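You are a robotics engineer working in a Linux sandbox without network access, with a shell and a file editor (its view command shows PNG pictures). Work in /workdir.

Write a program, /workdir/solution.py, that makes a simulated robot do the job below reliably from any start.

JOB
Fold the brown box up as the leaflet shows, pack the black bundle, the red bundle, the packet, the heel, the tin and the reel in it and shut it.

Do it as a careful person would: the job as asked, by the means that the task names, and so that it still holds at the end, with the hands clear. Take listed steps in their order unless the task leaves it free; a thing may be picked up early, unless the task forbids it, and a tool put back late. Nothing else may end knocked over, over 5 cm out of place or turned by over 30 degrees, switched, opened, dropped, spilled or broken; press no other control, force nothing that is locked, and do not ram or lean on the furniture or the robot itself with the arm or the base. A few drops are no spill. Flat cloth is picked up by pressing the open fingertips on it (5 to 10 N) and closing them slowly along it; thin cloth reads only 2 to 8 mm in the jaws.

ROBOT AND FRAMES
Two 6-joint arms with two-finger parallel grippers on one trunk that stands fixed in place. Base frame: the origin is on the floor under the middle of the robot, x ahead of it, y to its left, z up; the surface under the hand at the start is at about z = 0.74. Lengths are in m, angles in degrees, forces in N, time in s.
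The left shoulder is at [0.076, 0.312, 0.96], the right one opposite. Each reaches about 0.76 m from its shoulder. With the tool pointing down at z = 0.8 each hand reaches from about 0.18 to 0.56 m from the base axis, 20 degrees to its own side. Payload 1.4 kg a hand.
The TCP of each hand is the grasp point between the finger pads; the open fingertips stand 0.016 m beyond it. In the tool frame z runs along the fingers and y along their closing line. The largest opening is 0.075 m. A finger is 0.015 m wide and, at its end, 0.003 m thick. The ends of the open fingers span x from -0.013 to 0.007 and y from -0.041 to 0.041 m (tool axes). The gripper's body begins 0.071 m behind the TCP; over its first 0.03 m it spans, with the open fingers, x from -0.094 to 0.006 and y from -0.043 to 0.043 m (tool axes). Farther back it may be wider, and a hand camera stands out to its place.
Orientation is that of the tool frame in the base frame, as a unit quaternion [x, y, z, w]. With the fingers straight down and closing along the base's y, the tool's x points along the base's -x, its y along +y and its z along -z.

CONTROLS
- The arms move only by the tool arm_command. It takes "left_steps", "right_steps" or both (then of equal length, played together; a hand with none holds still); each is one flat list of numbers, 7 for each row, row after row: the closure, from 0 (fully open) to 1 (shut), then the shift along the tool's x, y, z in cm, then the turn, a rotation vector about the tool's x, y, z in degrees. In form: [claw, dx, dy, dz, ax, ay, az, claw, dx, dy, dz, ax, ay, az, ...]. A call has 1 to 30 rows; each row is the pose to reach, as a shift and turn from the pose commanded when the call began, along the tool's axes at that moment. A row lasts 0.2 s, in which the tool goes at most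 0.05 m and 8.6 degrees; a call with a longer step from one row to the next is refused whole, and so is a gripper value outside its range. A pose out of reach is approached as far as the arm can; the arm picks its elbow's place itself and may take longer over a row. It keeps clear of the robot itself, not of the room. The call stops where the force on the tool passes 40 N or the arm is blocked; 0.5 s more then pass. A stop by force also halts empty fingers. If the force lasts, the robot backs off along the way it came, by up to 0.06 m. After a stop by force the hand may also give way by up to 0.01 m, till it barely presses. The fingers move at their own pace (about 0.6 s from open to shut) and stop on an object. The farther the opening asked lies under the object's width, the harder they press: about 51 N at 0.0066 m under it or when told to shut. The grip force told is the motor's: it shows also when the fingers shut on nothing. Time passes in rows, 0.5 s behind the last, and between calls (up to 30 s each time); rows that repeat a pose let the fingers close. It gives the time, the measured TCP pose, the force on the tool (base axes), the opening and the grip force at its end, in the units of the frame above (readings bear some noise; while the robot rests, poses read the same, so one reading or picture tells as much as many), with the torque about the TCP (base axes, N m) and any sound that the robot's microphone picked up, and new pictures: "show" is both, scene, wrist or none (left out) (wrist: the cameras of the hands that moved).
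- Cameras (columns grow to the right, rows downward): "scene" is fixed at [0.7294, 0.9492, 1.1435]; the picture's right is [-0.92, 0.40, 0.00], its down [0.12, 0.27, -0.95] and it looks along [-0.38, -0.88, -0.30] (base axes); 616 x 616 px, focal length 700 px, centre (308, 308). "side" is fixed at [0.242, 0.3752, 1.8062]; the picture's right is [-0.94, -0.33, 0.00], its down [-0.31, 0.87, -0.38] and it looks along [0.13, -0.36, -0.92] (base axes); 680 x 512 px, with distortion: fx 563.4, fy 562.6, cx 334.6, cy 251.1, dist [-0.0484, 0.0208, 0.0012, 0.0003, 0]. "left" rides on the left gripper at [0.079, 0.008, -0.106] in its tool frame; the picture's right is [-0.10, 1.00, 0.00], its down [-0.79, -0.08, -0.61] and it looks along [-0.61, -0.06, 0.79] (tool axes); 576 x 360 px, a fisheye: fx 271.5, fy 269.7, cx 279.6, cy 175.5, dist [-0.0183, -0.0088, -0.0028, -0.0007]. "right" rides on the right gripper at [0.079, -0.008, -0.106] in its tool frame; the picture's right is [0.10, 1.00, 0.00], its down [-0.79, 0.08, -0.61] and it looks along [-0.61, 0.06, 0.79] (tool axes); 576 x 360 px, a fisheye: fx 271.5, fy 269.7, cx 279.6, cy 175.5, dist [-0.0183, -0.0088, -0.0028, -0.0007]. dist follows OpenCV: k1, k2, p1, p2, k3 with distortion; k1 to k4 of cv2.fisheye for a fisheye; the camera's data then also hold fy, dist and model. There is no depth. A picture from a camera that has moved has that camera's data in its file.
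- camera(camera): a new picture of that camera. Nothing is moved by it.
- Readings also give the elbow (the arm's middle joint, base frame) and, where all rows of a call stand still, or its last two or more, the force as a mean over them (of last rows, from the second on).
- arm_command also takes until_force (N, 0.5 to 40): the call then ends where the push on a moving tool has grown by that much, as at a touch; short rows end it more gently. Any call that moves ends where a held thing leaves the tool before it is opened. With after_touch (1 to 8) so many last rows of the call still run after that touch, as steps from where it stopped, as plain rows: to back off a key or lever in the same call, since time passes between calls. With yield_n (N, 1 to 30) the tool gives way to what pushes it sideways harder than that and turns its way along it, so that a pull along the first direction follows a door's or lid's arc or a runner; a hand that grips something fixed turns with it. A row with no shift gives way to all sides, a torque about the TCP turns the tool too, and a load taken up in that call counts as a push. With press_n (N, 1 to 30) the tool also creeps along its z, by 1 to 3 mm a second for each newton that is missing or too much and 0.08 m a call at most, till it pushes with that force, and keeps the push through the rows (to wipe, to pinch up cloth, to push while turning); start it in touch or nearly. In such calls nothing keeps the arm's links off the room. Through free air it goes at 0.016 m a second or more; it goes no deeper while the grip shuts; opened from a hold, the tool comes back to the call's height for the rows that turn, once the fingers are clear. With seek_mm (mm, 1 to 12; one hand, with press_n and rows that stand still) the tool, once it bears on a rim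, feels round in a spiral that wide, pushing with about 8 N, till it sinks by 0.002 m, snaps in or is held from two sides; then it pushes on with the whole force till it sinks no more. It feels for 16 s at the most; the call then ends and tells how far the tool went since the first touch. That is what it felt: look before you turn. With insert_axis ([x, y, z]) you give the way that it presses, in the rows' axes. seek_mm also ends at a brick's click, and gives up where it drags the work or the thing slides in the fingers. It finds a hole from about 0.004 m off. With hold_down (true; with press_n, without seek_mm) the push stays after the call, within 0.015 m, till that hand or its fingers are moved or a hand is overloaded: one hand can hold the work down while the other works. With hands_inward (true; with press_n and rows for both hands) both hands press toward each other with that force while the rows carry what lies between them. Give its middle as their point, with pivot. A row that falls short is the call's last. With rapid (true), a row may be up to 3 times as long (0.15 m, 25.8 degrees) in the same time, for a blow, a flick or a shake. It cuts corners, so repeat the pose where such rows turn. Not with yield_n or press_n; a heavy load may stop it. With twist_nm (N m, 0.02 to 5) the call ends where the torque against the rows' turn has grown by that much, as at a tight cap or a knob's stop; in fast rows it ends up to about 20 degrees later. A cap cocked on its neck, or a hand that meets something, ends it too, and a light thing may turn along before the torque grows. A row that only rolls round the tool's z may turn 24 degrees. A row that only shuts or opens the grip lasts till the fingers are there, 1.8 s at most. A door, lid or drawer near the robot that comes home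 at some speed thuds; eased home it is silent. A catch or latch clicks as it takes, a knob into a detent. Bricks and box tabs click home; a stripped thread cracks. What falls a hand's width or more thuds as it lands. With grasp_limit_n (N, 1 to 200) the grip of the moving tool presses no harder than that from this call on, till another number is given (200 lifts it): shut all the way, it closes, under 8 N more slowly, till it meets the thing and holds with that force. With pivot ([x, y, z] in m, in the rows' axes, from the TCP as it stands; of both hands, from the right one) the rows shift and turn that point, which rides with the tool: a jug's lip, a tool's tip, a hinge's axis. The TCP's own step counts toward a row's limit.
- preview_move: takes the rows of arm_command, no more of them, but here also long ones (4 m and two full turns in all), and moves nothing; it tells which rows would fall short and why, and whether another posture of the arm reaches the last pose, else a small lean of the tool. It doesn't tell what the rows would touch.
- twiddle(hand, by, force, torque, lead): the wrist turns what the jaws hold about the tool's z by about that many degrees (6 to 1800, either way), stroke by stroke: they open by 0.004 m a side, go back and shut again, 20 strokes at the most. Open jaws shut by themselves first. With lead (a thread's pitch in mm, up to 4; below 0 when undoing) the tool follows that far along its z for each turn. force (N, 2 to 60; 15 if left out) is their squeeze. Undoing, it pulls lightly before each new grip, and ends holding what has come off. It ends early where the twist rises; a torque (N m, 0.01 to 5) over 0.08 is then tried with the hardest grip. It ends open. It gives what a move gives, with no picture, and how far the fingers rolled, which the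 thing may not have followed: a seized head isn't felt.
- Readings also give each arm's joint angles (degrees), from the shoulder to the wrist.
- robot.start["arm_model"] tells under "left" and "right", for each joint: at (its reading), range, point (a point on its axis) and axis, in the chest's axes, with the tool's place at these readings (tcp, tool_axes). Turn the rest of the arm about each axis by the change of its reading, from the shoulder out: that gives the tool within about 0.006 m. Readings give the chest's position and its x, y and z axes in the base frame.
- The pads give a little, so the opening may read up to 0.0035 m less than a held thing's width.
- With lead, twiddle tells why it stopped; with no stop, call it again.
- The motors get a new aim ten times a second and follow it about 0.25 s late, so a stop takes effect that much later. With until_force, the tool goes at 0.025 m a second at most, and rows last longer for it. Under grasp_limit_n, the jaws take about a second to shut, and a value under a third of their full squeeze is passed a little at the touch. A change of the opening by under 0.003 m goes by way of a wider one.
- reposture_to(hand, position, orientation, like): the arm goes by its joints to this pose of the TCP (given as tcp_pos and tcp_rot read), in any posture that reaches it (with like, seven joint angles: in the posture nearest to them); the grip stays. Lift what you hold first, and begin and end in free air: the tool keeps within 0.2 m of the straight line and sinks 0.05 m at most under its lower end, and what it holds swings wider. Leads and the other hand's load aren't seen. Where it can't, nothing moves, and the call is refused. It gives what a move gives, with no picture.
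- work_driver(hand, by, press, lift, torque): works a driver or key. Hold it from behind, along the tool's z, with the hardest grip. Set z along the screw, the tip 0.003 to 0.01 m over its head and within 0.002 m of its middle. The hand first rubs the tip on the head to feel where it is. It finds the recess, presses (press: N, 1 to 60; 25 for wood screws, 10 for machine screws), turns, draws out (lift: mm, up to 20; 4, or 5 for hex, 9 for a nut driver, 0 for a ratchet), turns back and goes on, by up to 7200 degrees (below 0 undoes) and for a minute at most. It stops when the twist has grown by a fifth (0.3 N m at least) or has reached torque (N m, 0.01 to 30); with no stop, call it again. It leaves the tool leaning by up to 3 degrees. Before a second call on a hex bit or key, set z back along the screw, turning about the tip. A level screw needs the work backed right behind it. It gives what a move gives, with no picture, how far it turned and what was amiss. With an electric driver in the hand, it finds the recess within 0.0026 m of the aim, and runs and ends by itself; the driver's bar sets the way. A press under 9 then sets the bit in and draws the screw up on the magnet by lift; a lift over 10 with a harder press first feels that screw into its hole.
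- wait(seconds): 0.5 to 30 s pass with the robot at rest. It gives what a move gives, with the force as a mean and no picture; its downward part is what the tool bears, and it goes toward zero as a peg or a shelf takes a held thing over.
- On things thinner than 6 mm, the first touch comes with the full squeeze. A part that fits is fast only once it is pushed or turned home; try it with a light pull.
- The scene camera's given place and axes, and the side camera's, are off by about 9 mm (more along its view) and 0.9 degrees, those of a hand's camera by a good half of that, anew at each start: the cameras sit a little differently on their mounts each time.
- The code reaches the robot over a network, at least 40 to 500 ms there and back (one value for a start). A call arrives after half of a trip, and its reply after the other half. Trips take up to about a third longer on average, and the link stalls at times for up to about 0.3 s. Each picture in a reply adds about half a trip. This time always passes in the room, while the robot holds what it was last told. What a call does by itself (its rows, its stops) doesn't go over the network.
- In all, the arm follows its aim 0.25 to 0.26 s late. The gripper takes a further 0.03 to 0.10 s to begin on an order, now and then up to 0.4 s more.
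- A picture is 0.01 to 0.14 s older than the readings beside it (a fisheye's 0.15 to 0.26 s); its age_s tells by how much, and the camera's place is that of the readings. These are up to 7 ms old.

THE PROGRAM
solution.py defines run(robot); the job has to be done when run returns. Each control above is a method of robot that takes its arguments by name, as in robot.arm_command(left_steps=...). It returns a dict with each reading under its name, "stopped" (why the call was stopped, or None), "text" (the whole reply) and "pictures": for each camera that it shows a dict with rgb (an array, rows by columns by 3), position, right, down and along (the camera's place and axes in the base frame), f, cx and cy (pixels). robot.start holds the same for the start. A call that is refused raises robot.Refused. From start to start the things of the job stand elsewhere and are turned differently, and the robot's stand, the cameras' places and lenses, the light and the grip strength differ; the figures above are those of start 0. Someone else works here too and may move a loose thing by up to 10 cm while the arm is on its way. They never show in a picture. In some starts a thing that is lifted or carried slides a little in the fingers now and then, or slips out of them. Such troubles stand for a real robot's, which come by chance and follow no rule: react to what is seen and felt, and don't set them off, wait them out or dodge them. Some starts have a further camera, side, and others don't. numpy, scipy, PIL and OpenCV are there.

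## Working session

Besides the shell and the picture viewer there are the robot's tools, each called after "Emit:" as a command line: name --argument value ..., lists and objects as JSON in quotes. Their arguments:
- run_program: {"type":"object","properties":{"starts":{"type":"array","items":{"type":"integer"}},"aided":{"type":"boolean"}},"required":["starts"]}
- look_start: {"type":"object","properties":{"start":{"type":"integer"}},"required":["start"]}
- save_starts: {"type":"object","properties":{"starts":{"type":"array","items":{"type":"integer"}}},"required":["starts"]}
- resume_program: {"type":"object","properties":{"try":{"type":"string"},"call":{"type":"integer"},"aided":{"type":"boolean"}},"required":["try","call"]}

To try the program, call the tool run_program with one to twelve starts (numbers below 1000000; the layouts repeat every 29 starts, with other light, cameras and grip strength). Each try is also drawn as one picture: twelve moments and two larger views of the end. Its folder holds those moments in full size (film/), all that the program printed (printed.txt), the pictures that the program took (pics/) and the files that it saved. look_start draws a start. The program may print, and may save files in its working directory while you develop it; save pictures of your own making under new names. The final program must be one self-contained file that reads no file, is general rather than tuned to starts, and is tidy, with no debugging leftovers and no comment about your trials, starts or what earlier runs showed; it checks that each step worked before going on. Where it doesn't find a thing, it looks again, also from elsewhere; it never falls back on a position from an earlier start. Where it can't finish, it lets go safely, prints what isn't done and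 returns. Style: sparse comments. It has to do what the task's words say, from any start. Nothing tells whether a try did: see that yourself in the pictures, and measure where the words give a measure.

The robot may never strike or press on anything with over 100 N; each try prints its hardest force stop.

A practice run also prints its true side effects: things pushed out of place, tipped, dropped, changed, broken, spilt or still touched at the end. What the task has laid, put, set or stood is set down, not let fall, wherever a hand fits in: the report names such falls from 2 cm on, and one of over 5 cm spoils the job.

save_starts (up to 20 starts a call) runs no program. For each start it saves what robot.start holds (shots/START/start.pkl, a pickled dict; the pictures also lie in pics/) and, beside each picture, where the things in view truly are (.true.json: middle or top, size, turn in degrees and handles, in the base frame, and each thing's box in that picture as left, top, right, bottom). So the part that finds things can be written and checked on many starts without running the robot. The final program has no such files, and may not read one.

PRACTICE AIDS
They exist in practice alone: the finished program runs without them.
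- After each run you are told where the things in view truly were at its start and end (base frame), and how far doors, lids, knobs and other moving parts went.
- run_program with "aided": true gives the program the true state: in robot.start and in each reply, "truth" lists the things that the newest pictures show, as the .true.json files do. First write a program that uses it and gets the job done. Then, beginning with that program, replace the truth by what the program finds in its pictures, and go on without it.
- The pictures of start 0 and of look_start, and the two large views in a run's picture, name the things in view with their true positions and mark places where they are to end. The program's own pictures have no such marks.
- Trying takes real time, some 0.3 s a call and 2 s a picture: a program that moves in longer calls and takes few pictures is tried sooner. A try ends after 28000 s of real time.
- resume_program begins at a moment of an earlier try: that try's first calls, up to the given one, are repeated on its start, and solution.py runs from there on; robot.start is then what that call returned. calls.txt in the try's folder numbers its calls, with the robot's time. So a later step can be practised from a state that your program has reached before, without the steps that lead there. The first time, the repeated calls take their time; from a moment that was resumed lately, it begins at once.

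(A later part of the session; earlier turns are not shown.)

```bash
cd /workdir && cat src/g_moves.py && cat src/f_things.py && cat t/x4.py && cat t/s.sh
```

```text
# ---- looking and moving

# Fingertip places over the table with their leans, for the survey and for measuring the arms' errors.
WATCH = (335, 240, 250, 6, 24, 110)
SURVEY = [(300, 230, 255, 8, 0, 180), (470, 290, 225, 10, 0, 90), (310, 270, 250, 8, 0, 90), WATCH]
SEARCH = [(330, 130, 240, 10, 0, 150), (470, 200, 215, 25, 0, 180), (280, 340, 240, 0, 0, 130)]
TOUR = [(300, 200, 100, 0, 0, 150), (330, 80, 85, 0, 0, 180), (350, 25, 85, 15, 25, 180), (460, 40, 90, 15, 22, 180),
        (360, 130, 95, 10, 45, 180), (430, 130, 90, 22, 0, 180), (455, 110, 90, -4, 5, 160), (490, 220, 90, 0, 0, 110),
        (450, 50, 150, -8, 32, 110), (400, -30, 100, 28, 15, 90), (390, 75, 85, 0, 0, 90), (290, 10, 100, 0, 25, 90),
        (290, 70, 90, 8, -12, 80), (270, 140, 110, 0, 40, 95), WATCH]
CAMERA_SIGMA = np.repeat([2.5, 0.6], 3)
STANDING = [6, 6, 0.3, 0.2, 0.2, 2]                     # how far a box on the table may have moved unseen


class Worker:
    def __init__(self, robot):
        self.rig = Rig(robot)
        self.hands = self.rig.hands
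        self.box, self.displaced, self.match, self.white = None, False, 0.0, {}
        self.angles, self.doubt = dict.fromkeys(HINGES, 0.0), dict.fromkeys(HINGES, 0.4)
        self.offset = dict.fromkeys(HANDS, np.eye(4))

    def picture(self, hand):
        picture = self.rig.picture(hand)
        if self.white:
            picture.develop(self.white[hand], self.hands[hand].mount)
        return picture

    def survey(self, poses=SURVEY, hands=HANDS):
        pictures = []
        for place in poses:
            self.rig.move(**{h: [Step(self.over_table(h, *place), 75, pace=40, swing=True), Step()] for h in hands})
            pictures += map(self.picture, hands)
        return pictures

    def calibrate(self):
        """Measures the cameras' mounts and colours and the arms' errors, with the flat blank as the gauge."""
        def sight(pictures, box):
            return Sighting(pictures, box, self.angles, [0.01] * 6, self.doubt, np.repeat([15, 3], 3)).refine()

        pictures = self.survey()
        for name, hand in self.hands.items():
            own = [p for p in pictures if p.hand == name]
            self.white[name], hand.mount = find_white(own), fit_mount(own, hand.mount)
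            for picture in own:
                self.rig.locate(picture).develop(self.white[name], hand.mount)
        for _ in range(3):
            box = search_box(pictures, on_table(400, 0), self.angles, 200, 60)
            tours = [self.survey(TOUR, [hand]) for hand in HANDS]
            sightings = [sight([p], box) for p in pictures + tours[0] + tours[1]]
            good = [s for s in sightings if s.matched > 20 and s.share > 0.85]
            if min(sum(s.pictures[0].hand == hand for s in good) for hand in HANDS) >= 8:
                self.box, misses = calibrate(self.hands, good, box)
                if np.mean(misses > 4) < 0.08 and self.look().share > 0.8:
                    return [self.rig.locate(p) for p in pictures]
            for hand in self.hands.values():
                hand.arm.set_error(0 * hand.arm.error)
            pictures = self.survey()
        raise Failed("the flat blank was not found")

    def expect(self, doubt, angles):
        self.angles.update(angles)
        self.doubt.update(dict.fromkeys(angles, doubt))

    def look(self, *hands, near=False, tipped=False, scan=()):
        """Updates the box's pose and folds; `near` also keeps what the pictures show of each arm's error."""
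        pictures = [self.picture(hand) for hand in hands or HANDS]

        def sight(box, sigma, **guess):
            doubt = self.doubt | dict.fromkeys(guess, 20)
            seen = Sighting(pictures, box, self.angles | guess, sigma, doubt, CAMERA_SIGMA).refine()
            for hinge in scan:
                seen.scan(hinge, np.arange(-4, 126, 3.0))
            return seen

        seen = sight(self.box, [8, 8, 5, 3, 3, 4]) if tipped else sight(flat(self.box), STANDING)
        if seen.share < 0.85 and scan:
            sprung = sight(flat(self.box), STANDING, **{n: 0.6 * self.angles[n] for n in scan})
            if sprung.share > seen.share + 0.08:
                seen = sprung
        if seen.share < 0.7 and not tipped:
            wide = sight(search_box(pictures, flat(self.box), self.angles, 120, 30), [10, 10, 0.3, 0.2, 0.2, 4])
            if wide.share > seen.share + 0.15 and wide.matched > seen.matched:
                seen = wide
        self.displaced = apart(self.box, seen.box)[0] > 35
        self.box, self.angles, self.match = seen.box, seen.angles, seen.share
        self.doubt = {n: min(self.doubt[n], 2 + 1.5 * seen.doubt[n]) for n in HINGES}
        self.offset = dict.fromkeys(HANDS, np.eye(4))
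        if near:
            self.offset.update({p.hand: p.T @ inv(camera) for p, camera in zip(pictures, seen.cameras)})
        return seen

    def aim(self, *hands, **how):
        """Looks from close by before a hand makes contact."""
        self.look(*hands, near=True, **how)
        if self.displaced:
            raise Failed("the box is not where it was")

    def frame(self, hand):
        return self.offset[hand] @ self.box

    def at(self, hand, tip, z=-Z, x=-X, point=TIP, frame=None):
        m = MIRROR[hand]
        return (self.frame(hand) if frame is None else frame) @ tool(m * tip, m * z, m * x, m * point)

    def over_table(self, hand, x, y, z, *angles):
        return self.at(hand, [x, y, z], *lean(*angles), frame=on_table(0, 0))

    def way(self, hand, v):
        return self.frame(hand)[:3, :3] @ (MIRROR[hand] * v)

    def where(self, hand, point=TIP):
        return MIRROR[hand] * apply(inv(self.frame(hand)) @ self.hands[hand].T, MIRROR[hand] * point)

    def go(self, hand, *steps, squeeze=None):
        self.rig.move(squeeze, **{hand: steps})

    def attempt(self, hand, *steps, squeeze=None):
        try:
            self.go(hand, *steps, squeeze=squeeze)
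        except Stopped:
            return False
        return True

    def eased(self, hand, T):
        """T with the fingers tipped away from the arm's foot as far as its reach demands."""
        arm, tip = self.hands[hand].arm, apply(T, TIP)
        for deg in range(0, 61, 4):
            M = about(tip, np.cross(tip - arm.points[0], Z), deg) @ T
            q, room = arm.solve(M)
            if room > -np.inf and q[2] > 32 and q[3] < arm.high[3] - 4:
                return M
        return T

    def travel(self, hand, T, gap=None, height=110.0, pace=15.0):
        """Up, across and down to T."""
        A = self.hands[hand].goal
        top = max(TABLE + height, min(A[2, 3], T[2, 3]))
        up, over = (self.eased(hand, pose(Z * max(0, top - M[2, 3])) @ M) for M in (A, T))
        if self.hands[hand].astray:
            self.go(hand, Step(up, pace=20))
            self.rig.resync(hand)
        self.go(hand, Step(up, pace=20), Step(over, gap, pace=40, swing=True), Step(T, pace=pace))

    def park(self, *hands):
        for hand in hands or HANDS:
            H, T = self.hands[hand], self.over_table(hand, *WATCH)
            if apart(H.goal, T)[0] > 15:
                up = self.eased(hand, pose(Z * max(0, TABLE + 170 - H.goal[2, 3])) @ H.goal)
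                self.go(hand, Step(up, pace=20), Step(T, pace=40, swing=True), Step(gap=75, rows=2))
                self.rig.resync(hand)

    def hold(self, hand, x, y, force, inward):
        """Pins the bottom to the table."""
        leaning = lean(np.interp(x, [0, 100], [10, 15]), inward)
        self.travel(hand, self.at(hand, [x, y, 85], *leaning), 0)
        self.aim()
        self.go(hand, Step(self.at(hand, [x, y, 25], *leaning), pace=15), Step(self.at(hand, [x, y, -3], *leaning), pace=6))
        self.go(hand, Step(pose(-2 * Z) @ self.hands[hand].T, push=-force * Z, rows=3))

    def let_up(self, hand, by=25):
        self.go(hand, Step(rows=2), Step(self.eased(hand, pose(by * Z) @ self.hands[hand].goal), pace=10))

    def let_go(self, hand, gap=30, by=55):
        H = self.hands[hand]
        if H.push.any():
            self.attempt(hand, Step(H.T, rows=3))
        self.attempt(hand, Step(None, gap, rows=3))
        self.go(hand, Step(H.goal @ pose(-by * Z), pace=14))

    def against(self, hand, panel, angles, spot, z, x, away=0.0):
        """The pose in which the shut fingers touch a panel's outer face, their tip over this spot of the blank."""
        F, m = frames({**self.angles, **angles})[panel], MIRROR[hand]
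        T = tool(apply(F, m * [*spot, 0]), m * z, m * x)
        P = apply(inv(F) @ T, FINGERS)
        depth = P[depth_in(PANELS[panel][3], P) > 0, 2].max()
        T = pose(-(depth + away) * F[:3, 2]) @ T
        T = T @ pose(Z * max(0, 3.5 - apply(T, FINGERS)[:, 2].min()) / T[2, 2])
        return self.frame(hand) @ T, self.frame(hand)[:3, :3] @ F[:3, 2]

    def grip_on(self, hand, panel, angles, spot, into, flat_side):
        """The pose for gripping a panel at a spot of the blank, the fingers pointing along `into` on it."""
        F, m = frames({**self.angles, **angles})[panel], MIRROR[hand]
        return self.frame(hand) @ F @ tool(m * [*spot, MID], m * [*into, 0], m * [*flat_side, 0])

    def push_over(self, hand, panel, spot, leaning, end, force, back, dwell=0, also=lambda a: {}):
        """Pushes a panel round its crease, leaning on it as hard as it takes, and follows it as it springs back."""
        H, first, steps = self.hands[hand], self.angles[panel], []

        def at(a, away=0.0):
            return self.against(hand, panel, {panel: a, **also(a)}, spot, *leaning(a), away)

        for a in np.linspace(first, end, int((end - first) / 8) + 2):
            T, normal = at(a)
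            steps.append(Step(T, push=normal * force * min(1, (a - first) / 20), pace=6))
        self.go(hand, *steps)
        most = 2.5 * force
        for _ in range(6):
            self.go(hand, Step(T, push=normal * force, pace=5, rows=2))
            short = (apply(T, TIP) - H.tip) @ normal
            if short < 1.5 or force >= most:
                break
            force = min(most, force + 0.8 * short / H.give(normal))
        if dwell:
            self.rig.wait(dwell)
        self.go(hand, *[Step(at(a, 3)[0], pace=6) for a in np.linspace(end, end - back, 7)[1:]])


# ---- seeing the things to pack

def oblong(length, width):
    return np.array([(1, 1), (1, -1), (-1, -1), (-1, 1)]) * [length / 2, width / 2]


def arc(radius, first=0, last=340):
    a = np.radians(np.arange(first, last + 1, 20))
    return radius * np.c_[np.cos(a), -np.sin(a)]


def prism(outline, heights):
    return np.array([(*p, z) for p in outline for z in heights]).reshape(-1, 3)


def coloured(picture, hue, spread, least):
    stray = np.abs(wrap(picture.hue - hue))
    return ramp(stray, spread + 3, spread - 3) * ramp(picture.saturation, 0.85 * least, 1.15 * least)


def pink_strips(picture, mask):
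    return coloured(picture, -12, 20, 0.12) * ramp(picture.saturation, 0.45, 0.35)


def ties(picture, mask):
    lines = cv2.morphologyEx(picture.light, cv2.MORPH_TOPHAT, np.ones((7, 7)))
    amid = cv2.morphologyEx(mask, cv2.MORPH_CLOSE, np.ones((9, 9)))
    return np.maximum(pink_strips(picture, mask), amid * ramp(lines, 0.4, 0.7))


def speckle(picture, mask):
    grain = np.abs(picture.light - cv2.medianBlur(picture.light, 5))
    grain = cv2.medianBlur(np.uint8(np.minimum(2500 * grain, 255)), 9).astype(np.float32)
    return ramp(grain - 1.5 * np.median(grain[picture.free > 0]), 12, 26)


class Thing:
    """A thing's look: hue, its spread and the least saturation; the outline and heights of the coloured part; the turn
    after which it looks the same; a pale part on top; marks amid its colour. It is gripped across y, `width` wide."""

    def __init__(self, name, colour, outline, heights, width, period, patch=(), marks=None):
        rim = between(np.r_[outline, outline[:1]], max(1, 24 // len(outline)))
        self.name, self.colour, self.marks = name, colour, marks
        self.body, self.patch = prism(rim, heights[:2]), prism(patch, heights[1:])
        self.measure(outline, width, heights[-1], period)

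    def measure(self, outline, width, height, period):
        self.outline, self.width, self.height, self.period = outline, width, height, period
        self.radius = np.linalg.norm(outline, axis=1).max()
        self.jaws = np.array([(x, s * (width / 2 + y), 0) for x in (-24, -14, -4, 7) for y in (3, 11) for s in (1, -1)])

    def tipped(self, R, marks=None):
        """The same thing after it has fallen over by the rotation R."""
        other, solid = copy(self), prism(self.outline, (0, self.height)) @ R.T
        length, width, height = np.ptp(solid, axis=0).tolist()
        T = pose(-solid.min(0) - [length / 2, width / 2, 0], R)
        other.body, other.patch, other.marks = apply(T, self.body), apply(T, self.patch), marks
        other.measure(oblong(length, width), max(width, 0.75 * self.width), height, 360)
        return other

    def mask(self, picture):
        """From 0 to 1, how much each pixel has this thing's colour."""
        if self.colour:
            return coloured(picture, *self.colour)
        around = np.percentile(picture.light[::4, ::4][picture.free[::4, ::4] > 0], 75)
        return ramp(around - picture.light, 0.7, 1.0) * ramp(picture.saturation, 0.3, 0.22)

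    def drawn(self, picture, T, corner, size):
        """The pixels of a window that the coloured part covers when the thing stands at T."""
        image, eye = np.zeros((2 * size[1], 2 * size[0]), np.uint8), apply(inv(T), picture.T[:3, 3])
        for points, value in ((self.body, 255), (self.patch, 0)):
            if len(points) and (eye - points.mean(0)) @ (points.mean(0) - self.body.mean(0)) >= 0:
                px = 2 * (picture.project(apply(T, points)) - corner) + 0.5
                cv2.fillConvexPoly(image, cv2.convexHull(np.int32(px * 16)), value, cv2.LINE_8, 4)
        return cv2.resize(image, tuple(size), interpolation=cv2.INTER_AREA) / np.float32(255)

    def fit(self, picture, mask, marks, free, place):
        """Slides and turns the thing over its colour: its pose, how well the two overlap, how many pixels show."""
        reach = picture.project(np.c_[arc(self.radius + 35) + place, np.full(18, TABLE + self.height / 2)])
        corner = np.maximum(reach.min(0), 0).astype(int)
        size = np.minimum(reach.max(0), mask.shape[::-1]).astype(int) - corner
        if size.min() < 6:
            return None, 0, 0
        window = np.s_[corner[1]:corner[1] + size[1], corner[0]:corner[0] + size[0]]
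        free = free[window]
        colour = np.maximum(mask[window], marks[window]) * free
        vote = 2.4 * colour - free

        def standing(v):
            return on_table(*v)

        def score(v):
            return (self.drawn(picture, standing(v), corner, size) * vote).sum()

        best, view = [], unit(place - picture.T[:2, 3])
        for yaw in np.arange(0, max(self.period, 1), 45):
            v = max((np.array([*place + ahead * view, yaw]) for ahead in range(0, 19, 3)), key=score)
            now = score(v)
            for step in (8, 4, 2, 1, 0.5):
                moves = step * np.diag([1, 1, 57 / self.radius])[:3 if self.period else 2]
                for _ in range(6):
                    value, move = max(((score(v + m), m) for m in (*moves, *-moves)), key=lambda pair: pair[0])
                    if value <= now:
                        break
                    now, v = value, v + move
                if best and step == 4 and now < 0.8 * max(best)[0]:
                    break
            best.append((now, *v))
        T = standing(max(best)[1:])
        drawn = self.drawn(picture, T, corner, size)
        near = cv2.dilate(drawn, np.ones((int(size.min() / 5) | 1,) * 2))
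        shown = (drawn * free).sum()
        overlap = (drawn * colour).sum() / (shown + ((near - drawn) * colour).sum() + 1)
        if self.marks:
            overlap *= ramp(min((drawn * part[window]).sum() for part in (mask, marks * (1 - mask))) / (shown + 1), 0, 0.06)
        return T, overlap, shown * ramp(shown / (drawn.sum() + 1), 0.3, 1)

    def find(self, picture, allowed, on_top):
        """Where the thing may be in a picture: pose, overlap and pixels for each blob of its colour and size."""
        mask, free = self.mask(picture), picture.free
        if not self.colour:                             # what is dark beyond the table tells little
            pixels = np.indices(free.shape[::-1]).T[2::4, 2::4]
            off = cv2.resize(np.float32(~on_top(picture.on_level(pixels, TABLE + 10))), free.shape[::-1])
            free = free * (1 - 0.75 * off * (mask > 0.2))
        marks = self.marks(picture, mask) if self.marks else 0 * mask
        blobs = cv2.morphologyEx(np.uint8(np.maximum(mask, marks) * free > 0.5), cv2.MORPH_CLOSE, np.ones((7, 7)))
        count, labels, stats, middles = cv2.connectedComponentsWithStats(blobs)
        own, marked = (np.bincount(labels.ravel(), part.ravel()) / (stats[:, 4] + 1) for part in (mask, marks))
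        likely = (np.arange(count) > 0) & (own > 0.2 - 0.1 * (self in FALLEN)) & (marked >= 0.03 * bool(self.marks))
        out = []
        for area, middle in zip(stats[likely, 4], middles[likely]):
            p = picture.on_level(middle, TABLE + 0.7 * self.height)
            usual = (self.radius * picture.f[0] / np.linalg.norm(p - picture.T[:3, 3])) ** 2
            if area > 30 and 0.1 < area / usual < 7 and allowed(p):
                out.append(self.fit(picture, mask, marks, free, p[:2]))
        return [(T, overlap, pixels) for T, overlap, pixels in out if overlap > 0.3 and allowed(T[:3, 3])]


TABLE_HALF = 320
BUNDLE = mirrored([(-51, 10), (33, 16.5), (53, 16.5)])
THINGS = {thing.name: thing for thing in (
    Thing("black bundle", None, BUNDLE, (1, 19), 31.5, 360, marks=pink_strips),
    Thing("red bundle", (8, 25, 0.45), BUNDLE, (1, 19), 31.5, 360, marks=pink_strips),
    Thing("packet", (-148, 28, 0.25), oblong(58, 40), (0, 22), 40, 180, oblong(47, 27)),
    Thing("heel", (-50, 14, 0.44), np.r_[arc(25, 90, 270) - [1, 0], [(26, 24), (26, -24)]], (0, 22), 48, 360),
    Thing("tin", (-78, 14, 0.55), arc(24), (12, 20), 46, 0),
    Thing("reel", (137, 28, 0.35), arc(16), (2, 28, 30), 33, 0, arc(17.5)))}
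TIN_UPSIDE_DOWN = Thing("tin", (-78, 14, 0.37), arc(24), (0, 8, 20), 46, 0, arc(23))
FALLEN = [TIN_UPSIDE_DOWN, TIN_UPSIDE_DOWN.tipped(rot(X, 90)), THINGS["reel"].tipped(rot(Y, 90)),
          THINGS["packet"].tipped(rot(X, 180)), THINGS["heel"].tipped(rot(Z, 90) @ rot(Y, 90)),
          THINGS["packet"].tipped(rot(X, 90)), THINGS["heel"].tipped(rot(X, 90)),
          THINGS["black bundle"].tipped(rot(X, 90), ties), THINGS["red bundle"].tipped(rot(X, 90), ties),
          Thing("heel", (-50, 14, 0.4), THINGS["heel"].outline, (0, 22), 48, 360, marks=speckle)]
LOOKS = {name: [thing for thing in (*THINGS.values(), *FALLEN) if thing.name == name] for name in THINGS}


def find_thing(looks, pictures, allowed, on_top, least, enough):
    """The pose and the way of lying that most of the pictures agree on, or None."""
    found = []
    for thing in looks:
        if not any(overlap > enough for _, _, overlap, _ in found):
            found += [(T, thing, overlap - 0.06 * (thing in FALLEN), pixels) for picture in pictures
                      for T, overlap, pixels in thing.find(picture, allowed, on_top) if overlap > least and pixels > 20]
    if not found:
        return None
    weights = np.array([overlap ** 4 * np.sqrt(pixels) for _, _, overlap, pixels in found])
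    places = np.array([T[:3, 3] for T, *_ in found])
    return found[np.argmax((np.linalg.norm(places - places[:, None], axis=2) < 25) @ weights + weights)][:2]


def table_middle(pictures, near):
    """The y of the table's middle, from the straight edges at its two sides."""
    ys = np.arange(-160, 161, 2.0) + near
    lines = np.stack(np.meshgrid(np.arange(260, 620, 8), ys, TABLE), -1)[:, :, 0]

    def edge(side):
        hits, seen = 0, 20
        for picture in pictures:
            layers = np.dstack([picture.free, picture.light, picture.saturation])
            inner, outer = (sample(layers, picture.project(lines + side * (TABLE_HALF + y) * Y)) for y in (-7, 7))
            shown, change = inner[..., 0] * outer[..., 0], np.abs(inner - outer) @ [0, 1, 3]
            hits += (shown * ramp(change, 0.08, 0.25) * ramp(inner[..., 2], 0.16, 0.08)).sum(1)
            seen += shown.sum(1)
        return hits / seen

    return ys[np.argmax(edge(1) + edge(-1))]
def save(j,n): print('== stage',n,'at call',D['calls'],'t',D['reply'].get('time_s'))
import sys
trace(Packer,'slide_blank','drag','pick','set_down','topple',keys=())
trace(Folder,'pinch_ear','push_over',keys=('side','ear'))
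trace(Folder,'take_wall','raise_front','roll_front','latch_front',keys=('front','top','inner','back','side'))
trace(Folder,'back_up','take_edge','carry','take_front',keys=('back','lid','wing','flap'))
trace(Job,'lower_lid','bend_flap','tuck_flap','press_lid',keys=('back wall','lid','flap'))
def _T(*n): return ' '.join(f"{SHORT(k)}={tru(k).get('now',np.nan):.0f}" for k in n)
_go=Worker.go
def _go2(s,h,*st,**k):
    _go(s,h,*st,**k);f=sys._getframe(1)
    if f.f_code.co_name=='roll_front' and 'aim' in f.f_locals:
        H=s.hands[h];print('     roll aim',int(f.f_locals['aim']),'F %.1f'%f.f_locals['force'],s.where(h,TIP+Y*H.gap/2)[::2],_T('front','top','inner','left side','left front ear','right front ear'))
Worker.go=_go2
_at=Worker.attempt
def _at2(s,h,*st,**k):
    r=_at(s,h,*st,**k)
    if sys._getframe(1).f_code.co_name=='latch_front': print('     latch',s.where(h)[::2],'gap %.1f'%s.hands[h].gap,'grip',D['reply'].get(h+'_grasp_force'),'F %.0f'%s.hands[h].push[2],_T('front','top','inner'))
    return r
Worker.attempt=_at2
_fo=Job.follow
def _fo2(s,**l):
    _fo(s,**l);b=tru('brown box');print('     fol',' '.join(f"{h[0]} {s.load[h]:.1f} {s.where(h).round().astype(int)}{(MIRROR[h]*apply(inv(s.frame(h))@l[h][0],TIP))[::2].round().astype(int)}" for h in l),_T('back','lid','flap'),b and np.round(np.array(b['centre'][:2])*1000))
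Job.follow=_fo2
_pk=Packer.pack
_gl=Packer.glance
def _gl2(s,h,n,*a):
    r=_gl(s,h,n,*a);D['seen']=r and apply(inv(s.box),s.places[n][:3,3]).round();return r
Packer.glance=_gl2
def _pk2(s,n):
    _pk(s,n);t=tru(n);B=true_box({u['name']:u for u in D['reply'].get('truth',[])})
    print('  packed',n,'in_box',n not in s.loose,'seen',D['seen'],'true',t and B is not None and (apply(inv(B),np.array(t['centre'])*1000).round(),t['tilt']))
Packer.pack=_pk2
_rec=Packer.recover
def _rec2(s):
    e=sys.exc_info()[1]
    if e is not None:
        import traceback;print('  RECOVER',D['calls'],str(e)[:90],[f.name for f in traceback.extract_tb(e.__traceback__) if f.name not in('wrapped','_go2')][-6:]);D['rec']=D.get('rec',0)+1
        if D['rec']>MAXREC: raise RuntimeError('too many')
    _rec(s)
Packer.recover=_rec2
MAXREC=9
def stages(j,first='a'):
    try:
        if first<='a':
            j.prepare();print('home',j.home[:2,3],'middle',j.middle,'edge %.0f'%j.edge,{n:T is not None and apply(inv(j.home),T[:3,3])[:2].round().tolist() for n,T in j.places.items()});save(j,'a')
        if first<='b': j.fold();save(j,'h')
        if first<='h': j.fill();save(j,'p')
        j.close();j.rig.call('camera',camera='scene');print('END ok',_T('back','lid','flap'))
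    except Exception as e: oops(e)
    finish()
_sd=Packer.set_down
def run(robot): stages(Job(robot))
s(){ sed -n "/${2:-== stage h}/,/${3:-== stage p}/p" runs/$1/log.txt | grep -vE "^ +fol |^#[0-9]+ (pick|set_down|look) " | sed 's/stowed False//; s/array//g; s/[][()]//g; s/  */ /g; s/\.,/,/g; s/ bundle//' | cut -c1-${W:-125}; }
```

```bash
cd /workdir; nproc
```

```text
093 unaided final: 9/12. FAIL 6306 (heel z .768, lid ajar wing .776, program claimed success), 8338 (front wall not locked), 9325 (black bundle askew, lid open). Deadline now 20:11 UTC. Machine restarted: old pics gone
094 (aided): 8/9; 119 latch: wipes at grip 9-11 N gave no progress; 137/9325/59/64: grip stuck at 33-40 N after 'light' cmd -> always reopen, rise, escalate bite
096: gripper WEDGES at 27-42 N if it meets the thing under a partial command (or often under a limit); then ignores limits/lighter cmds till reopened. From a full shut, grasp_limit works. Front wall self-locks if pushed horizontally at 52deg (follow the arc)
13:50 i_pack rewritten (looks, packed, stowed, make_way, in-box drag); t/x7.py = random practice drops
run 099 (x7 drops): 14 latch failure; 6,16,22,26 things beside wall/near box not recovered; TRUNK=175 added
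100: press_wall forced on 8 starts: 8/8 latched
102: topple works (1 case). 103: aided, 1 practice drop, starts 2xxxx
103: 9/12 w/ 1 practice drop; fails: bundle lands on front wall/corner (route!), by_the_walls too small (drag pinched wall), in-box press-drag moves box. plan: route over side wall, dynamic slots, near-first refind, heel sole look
2
```

```bash
cd /workdir && grep -n "def loading" -A8 src/h_fold.py && sed -n 60,287p src/c_arms.py
```

```text
288:    def loading(self, hand):
289-        """Where the box stands while this hand packs it: with its lid swung to the other side."""
290-        return self.placed("left", *{"left": (-5, -15, -25), "right": (45, 0, 28)}[hand])
291-
292-    def shift_box(self, hand, target):
293-        """Slides the box by the hand that grips it."""
294-        T = target @ self.grip
295-        self.go(hand, Step(self.hands[hand].T, rows=2), Step(T, pace=7), Step(T, push=-4 * Z, rows=2))
296-        self.box = target
            q[2] = max(q[2], 2)
        return q, False

    def slip(self, q, way):
        e = self.error
        return e[:6] + e[15:21] * (q - [40, 40, 80, 50, 90, 0]) / 50 + (PLAY + e[21:27]) * way

    def real(self, q, way):
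        return self.foot @ self.fk(q + self.slip(q, way)) @ self.end

    def solve(self, T, q=None, way=0.0):
        """Motor angles that bring the real tool to T, and how many degrees they keep from the joints' ends."""
        joints, found = self.ik(inv(self.foot) @ T @ inv(self.end), q)
        q = joints - self.slip(joints - self.slip(joints, way), way)
        return q, min((q - self.low).min(), (self.high - q).min()) if found else -np.inf


class Step:
    """A waypoint: real tool pose, opening, force to lean with, and the most mm per row on the way there."""

    def __init__(self, T=None, gap=None, push=(0, 0, 0), pace=30.0, rows=1, swing=False):
        self.T, self.gap, self.push = T, gap, np.asarray(push, float)
        self.pace, self.rows, self.swing = pace, rows, swing


class Hand:
    def __init__(self, name, start):
        self.name = name
        self.arm = Arm(start["arm_model"][name], np.array(start["chest position"]))
        self.read(start)
        self.settle()
        self.way, self.astray = np.zeros(6), False
        self.claw = float(np.clip(1 - self.gap / 75, 0, 1))
        self.mount = inv(self.told) @ Picture(start["pictures"][name]).T

    def read(self, reply):
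        n = self.name
        self.told = pose(np.array(reply[n + "_tcp_pos"]) * 1000, Rotation.from_quat(reply[n + "_tcp_rot"]).as_matrix())
        self.q = np.array(reply[n + "_joint angles"])[JOINTS]
        self.gap, self.squeeze = reply[n + "_finger_gap"] * 1000, reply[n + "_grasp_force"]

    def settle(self):
        """Takes the measured pose as the commanded one, as the robot does after a stop."""
        self.sent, self.aim, self.at = self.told, self.q, self.q
        self.lead, self.push, self.moved = np.zeros(6), np.zeros(3), False

    def fell_short(self, at_the_end):
        """Estimates the pose that the robot has commanded in place of one out of reach."""
        self.sent, self.astray = self.told @ inv(self.arm.fk(self.aim)) @ self.sent if at_the_end else self.told, True
        if at_the_end:
            self.aim = self.q

    @property
    def T(self):
        return self.arm.real(self.q, self.way)

    @property
    def goal(self):
        return self.arm.real(self.aim, self.way)

    @property
    def tip(self):
        return apply(self.T, TIP)

    def give(self, direction):
        """How many mm the tip yields for each newton along this direction."""
        lever = self.arm.jacobian(self.q)[1][:3].T @ direction
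        return lever @ np.radians(lever / 1000 / GAIN)

    def flex(self, q):
        return self.arm.jacobian(q)[1][:3].T @ self.push / 1000 / GAIN

    def rows(self, step):
        """Commands for one waypoint, led by the joints' friction and by the force asked."""
        arm = self.arm
        if step.T is None and step.push.any() and not self.moved:
            self.aim = self.q
        self.moved = True
        A, push, first, out = self.goal, self.push, self.aim, []
        B = A if step.T is None else step.T
        self.claw = self.claw if step.gap is None else 1 - step.gap / 75
        far, turn = apart(A, B)
        count = max(step.rows, int(np.ceil(max(far / step.pace, turn / min(7.0, step.pace)))))
        if step.swing:
            last, room = arm.solve(B, None, self.way)
            count = max(count, int(np.abs(last - first).max() / 8) + 1)
        for t in np.arange(1, count + 1) / count:
            q, room = (first + t * (last - first), room) if step.swing else arm.solve(blend(A, B, t), self.aim, self.way)
            if room < -6:
                raise Failed(f"the {self.name} arm cannot reach {B[:3, 3].round()}")
            way = np.clip(self.way + (q - self.aim) / 0.7, -1, 1)
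            q = np.clip(q - arm.slip(q, way) + arm.slip(q, self.way), arm.low, arm.high)
            self.aim, self.way, self.push = q, way, push + t * (step.push - push)
            q = q + self.flex(q)
            moving = np.abs(q - self.at) > 0.15
            self.lead, self.at = np.where(moving, np.sign(q - self.at), self.lead), np.where(moving, q, self.at)
            command = np.clip(q + STICK * self.lead - SAG, arm.low + [0.5, 0.5, -3.5, 0.5, 0.5, 0.5], arm.high - 0.5)
            out.append((arm.fk(command), self.claw))
        return out


class Rig:
    def __init__(self, robot):
        self.robot = robot
        self.hands = {n: Hand(n, robot.start) for n in HANDS}
        self.clicks, self.still = 0, True

    def call(self, control, **args):
        self.still = control == "camera"
        try:
            reply = getattr(self.robot, control)(**args)
        except self.robot.Refused as refusal:
            raise Failed(f"the robot refused a move: {refusal}")
        self.clicks += sum(line.count("click") for line in reply.get("text", "").split("\n") if "heard" in line)
        if "left_tcp_pos" in reply:
            for hand in self.hands.values():
                hand.read(reply)
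        return reply

    def picture(self, name):
        if not self.still:
            time.sleep(0.25)
        hand = self.hands[name]
        picture = Picture(self.call("camera", camera=name)["pictures"][name])
        picture.hand, picture.q, picture.way, picture.gap = name, hand.q, hand.way, hand.gap
        return self.locate(picture)

    def locate(self, picture):
        """Places the camera of a picture by the arm's model."""
        hand = self.hands[picture.hand]
        T = hand.arm.real(picture.q, picture.way)
        picture.T, picture.tip = T @ hand.mount, apply(T, TIP)
        return picture

    def plan(self, plans):
        """Rows for lists of Steps, one list for each hand named, in step with each other."""
        tracks = {n: [] for n in plans}
        for hand in map(self.hands.get, plans):
            hand.at, hand.moved = hand.q + hand.flex(hand.q), False
        for i in range(max(map(len, plans.values()))):
            for n, plan in plans.items():
                if i < len(plan):
                    tracks[n] += self.hands[n].rows(plan[i])
            longest = max(map(len, tracks.values()))
            for track in tracks.values():
                track += track[-1:] * (longest - len(track))
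        return [dict(zip(tracks, row)) for row in zip(*tracks.values())]

    def move(self, squeeze=None, **plans):
        hands = [self.hands[n] for n in plans]
        before = [dict(vars(hand)) for hand in hands]
        try:
            rows = self.plan(plans)
        except Failed:
            for hand, state in zip(hands, before):
                vars(hand).update(state)
            raise
        self.play(rows, squeeze)
        for _ in range(3):
            before = [hand.q for hand in hands]
            if not any(np.abs(hand.q - hand.aim).max() > 4 and not hand.push.any() for hand in hands):
                break
            self.play(rows[-1:] * 2)
            if max(np.abs(hand.q - q).max() for hand, q in zip(hands, before)) < 1:
                break

    def spread(self, rows):
        """The rows with more between them wherever a step would be too long."""
        last, out = {n: self.hands[n].sent for n in rows[0]}, []
        for row in rows:
            parts = 1 + int(max(max(far / 48, turn / 8.3) for n in row for far, turn in [apart(last[n], row[n][0])]))
            out += [{n: (blend(last[n], T, k / parts), claw) for n, (T, claw) in row.items()} for k in range(1, parts + 1)]
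            last = {n: row[n][0] for n in row}
        return out

    def play(self, rows, squeeze=None):
        """Sends rows. A call that ends only because card came loose from the jaws is taken up where it ended."""
        rows, patience = self.spread(rows), 3
        while rows:
            held = {n: (hand.sent, hand.claw) for n, hand in self.hands.items()}
            reply = self.send(rows[:30], squeeze)
            stop = str(reply["stopped"] or "")
            if "left the tool" in stop and patience:
                for hand in self.hands.values():
                    hand.sent = hand.told
                done = min([int(row) for row in re.findall(r"row (\d+)", stop)] + [len(rows), 30]) - 1
                rows, patience = self.spread([held | row for row in rows[done:]]), patience - 1
                continue
            if stop:
                self.halt(stop, rows[0])
            for name, why in re.findall(r"(left|right) hand out of reach(.*)", reply["text"]):
                self.hands[name].fell_short(len(rows) <= 30)
                if any(float(far) > 0.02 for far in re.findall(r"short by ([\d.]+) m", why)):
                    raise Stopped(f"the {name} arm fell short")
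            rows = self.spread(rows[30:]) if rows[30:] else []

    def halt(self, why, moving=()):
        """A stop takes the load off both hands; one that was only holding the work presses again."""
        idle = {n: [Step(push=hand.push, rows=2)] for n, hand in self.hands.items() if n not in moving and hand.push.any()}
        for hand in self.hands.values():
            hand.settle()
        if idle and moving:
            self.move(**idle)
        raise Stopped(why)

    def wait(self, seconds):
        stop = self.call("wait", seconds=seconds)["stopped"]
        if stop:
            self.halt(stop)

    def resync(self, name):
        """Rows are relative, so a command that the robot has altered is given anew as an absolute pose."""
        hand = self.hands[name]
        if hand.astray or np.abs(hand.q - hand.aim).max() > 1.6:
            self.call("reposture_to", hand=name, position=list(hand.sent[:3, 3] / 1000), like=list(np.insert(hand.q, 2, 0)),
                      orientation=list(Rotation.from_matrix(hand.sent[:3, :3]).as_quat()))
            hand.astray = False

    def send(self, rows, squeeze):
        args = {} if squeeze is None else {"grasp_limit_n": squeeze}
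        for n in rows[0]:
            back = inv(self.hands[n].sent)
            args[n + "_steps"] = [float(v) for row in rows for D in [back @ row[n][0]]
                                  for v in (row[n][1], *D[:3, 3] / 10, *rotvec(D))]
        reply = self.call("arm_command", **args)
        for n in rows[0]:
            self.hands[n].sent = rows[-1][n][0]
        return reply
```

```bash
cd /workdir && cat t/d4.py; echo ------; cat t/d3.py; echo -----; cat t/dry.py
```

```text
# plans only: tidy + fill order with true places
exec(open('/workdir/t/off.py').read())
class _R:
    class Refused(Exception): pass
    start=ST
nop=lambda s,*a,**k:None
Worker.look=Worker.park=Packer.find=nop;Worker.survey=lambda *a:[]
def stand(s,T,*a): s.box=T
Job.stand=stand
def drag(s,h,n):
    T=s.places[n];sh=s.drag_goal(h,n);th=THINGS[n]
    w=np.ptp(apply(T,th.body)@s.fingertip(h,T[:3,3])[:3,1])
    room=s.room(n,apply(T,th.body)+np.linspace(.2,1,17)[:,None,None]*sh).min()
    O.append(f"[{n[:4]} {'G' if w<63 else 'F'}{np.linalg.norm(sh):.0f} r{room:.0f}]");s.places[n]=pose(sh)@T
Packer.drag=drag
Packer.pick=lambda s,h,n,o:4
def sd(s,h,n,t,he,over,sl):
    T=t(h);O.append(f"{n[:3]}>{T[0,3]:.0f},{T[1,3]:.0f}" if over<70 else n[:1].upper());return T
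Packer.set_down=sd
Packer.glance=lambda s,*a:False
for k in eval(sys.argv[1]):
    O=[];t=things(k);j=Job(_R());j.box=true_box(t)
    j.edge=apply(j.box,[(-181,100,0),(-181,-100,0),(-135,145,0),(-135,-145,0)])[:,0].min()
    ys=[t[n]['centre'][1]*1000 for n in SLOTS if n in t];j.middle=25*np.sign(max(ys)+min(ys))
    j.home=on_table(np.clip(j.edge+95,355,362),np.clip(j.middle,-30,30))
    j.places={n:on_table(*np.array(t[n]['centre'][:2])*1000,t[n]['yaw']+90*('bundle' in n)) if n in t else None for n in SLOTS}
    j.tidy();j.box=j.home;j.tidy();O.append('|');j.angles['front']=90
    try: j.fill()
    except Failed as e: O.append(str(e))
    print(k,*O)
------
exec(open('/workdir/t/off.py').read())
import inspect
class _R:
    class Refused(Exception): pass
    start=ST
def _send(self,rows,*a):
    for n in rows[0]:
        H=self.hands[n];H.sent=rows[-1][n][0];H.q=H.aim;H.gap=max(2,75*(1-H.claw))
    return dict(stopped=None,text='')
Rig.send=_send;Rig.wait=Rig.resync=Rig.call=Rig.picture=Worker.look=Folder.check_grip=lambda s,*a,**k:None
def _lk(s,*a,**k):
    if inspect.stack(0)[1].function=='bend_flap' and s.angles['flap']==95: s.angles['flap']=100
Worker.look=_lk
_at=Worker.attempt
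def fake(s,h,*a,**k):
    r=_at(s,h,*a,**k)
    if a[0].gap in (39,30) and a[0].push.any(): s.hands[h].gap=42
    return r
Worker.attempt=fake
_rows=Hand.rows;W={}
def rows(s,step):
    f=[x.function for x in inspect.stack(0)[3:8] if x.function not in('go','move','attempt','<module>','<listcomp>','fake','both','follow')];k=s.name[0]+':'+'<'.join(f[:2])
    try: o=_rows(s,step)
    except Failed: W[k]=(-99,0);s.aim=s.aim;return [(s.sent,s.claw)]
    m=np.minimum(s.aim-s.arm.low,s.arm.high-s.aim);m[1]+=10
    if m.min()<W.get(k,(6,))[0]: W[k]=(int(m.min()),int(m.argmin()))
    return o
Hand.rows=rows
Packer.glance=lambda *a:True;Packer.locate=lambda s,*a:s.places.update(dict.fromkeys(SLOTS));Worker.picture=lambda *a:None
def pick(s,h,n,o): s.hands[h].gap=30;return 4
Packer.pick=pick
_rec=Packer.recover
def rec(s):
    import traceback;e=sys.exc_info()[1];print('  rec',e,[f.name for f in traceback.extract_tb(e.__traceback__)][-4:]);_rec(s)
Packer.recover=rec
LF=Folder.latch_front
for hx,hy in eval(sys.argv[1]):
    W.clear();j=Job(_R());j.box=j.home=on_table(hx,hy);j.park();j.edge=200;j.middle=0
    Folder.latch_front=lambda s,h,f=LF:(setattr(s.rig,'clicks',2),f(s,h))
    j.places={n:on_table(x,np.sign(SLOTS[n][1,3])*230) for n,x in zip(SLOTS,(720,320,480,320,700,480))}
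    for f in (j.fold,j.fill,j.close):
        try: f()
        except Failed as e: print('FAILED',f.__name__,e)
    print(hx,hy,{k:v for k,v in W.items() if 'park' not in k})
-----
# exec after off.py: kinematic dry run; prints clearances per move
import inspect
class _R:
    class Refused(Exception): pass
    start=ST
_rows=Hand.rows;LOG={};VERB=[1]
def _rows2(self,step):
    out=_rows(self,step);LOG.setdefault(self.name,[]).extend((self.arm.ik(T,self.aim)[0],75*(1-c)) for T,c in out[::-3][::-1]);return out
Hand.rows=_rows2
def _send(self,rows,*a):
    for n in rows[0]:
        H=self.hands[n];H.sent=rows[-1][n][0];H.q=H.aim;H.gap=max(2,75*(1-H.claw))
    if not LOG: return dict(stopped=None,text='')
    best={}
    def low(k,v): best[k]=min(best.get(k,1e9),v)
    for i in range(max(len(v) for v in LOG.values())):
        cl={}
        for n,H in self.hands.items():
            q,gap=LOG[n][min(i,len(LOG[n])-1)] if n in LOG else (H.q,H.gap)
            C,_,room=cloud(n,H.arm.fk(q),gap,q);cl[n]=np.concatenate(list(C.values()))
            if n in LOG:
                m=np.minimum(q-H.arm.low,H.arm.high-q);low(f'{n[0]}room',m.min()+15)
                for k,P in C.items():
                    low(f'{n[0]}{k}-PLATE',np.linalg.norm(np.maximum(np.abs(P-[40,0,830])-[120,420,30],0),axis=1).min()-15)
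                    if k not in('tip','finger') or VERB[0]>2: low(f'{n[0]}{k}-table',P[:,2].min()-740-15)
        low('apart',cKDTree(cl['left']).query(cl['right'])[0].min()-15)
    f=[x.function for x in inspect.stack()[2:7] if x.function not in('go','move','attempt','<module>','<listcomp>')]
    bad=' '.join(f'{k}={v+15 if "room" not in k else v-15:.0f}' for k,v in best.items() if v<25+(VERB[0]>2)*20)
    if bad or VERB[0]>1: print('  ','<'.join(f),list(LOG),bad,*([self.hands[n].q.round() for n in LOG] if VERB[0]>1 else []))
    LOG.clear();return dict(stopped=None,text='')
Rig.send=_send
Rig.call=lambda s,*a,**k:None
Rig.picture=lambda s,*a,**k:None
finish=lambda:None
Hand.flex=lambda s,q:np.zeros(6);STICK*=0;SAG*=0
```

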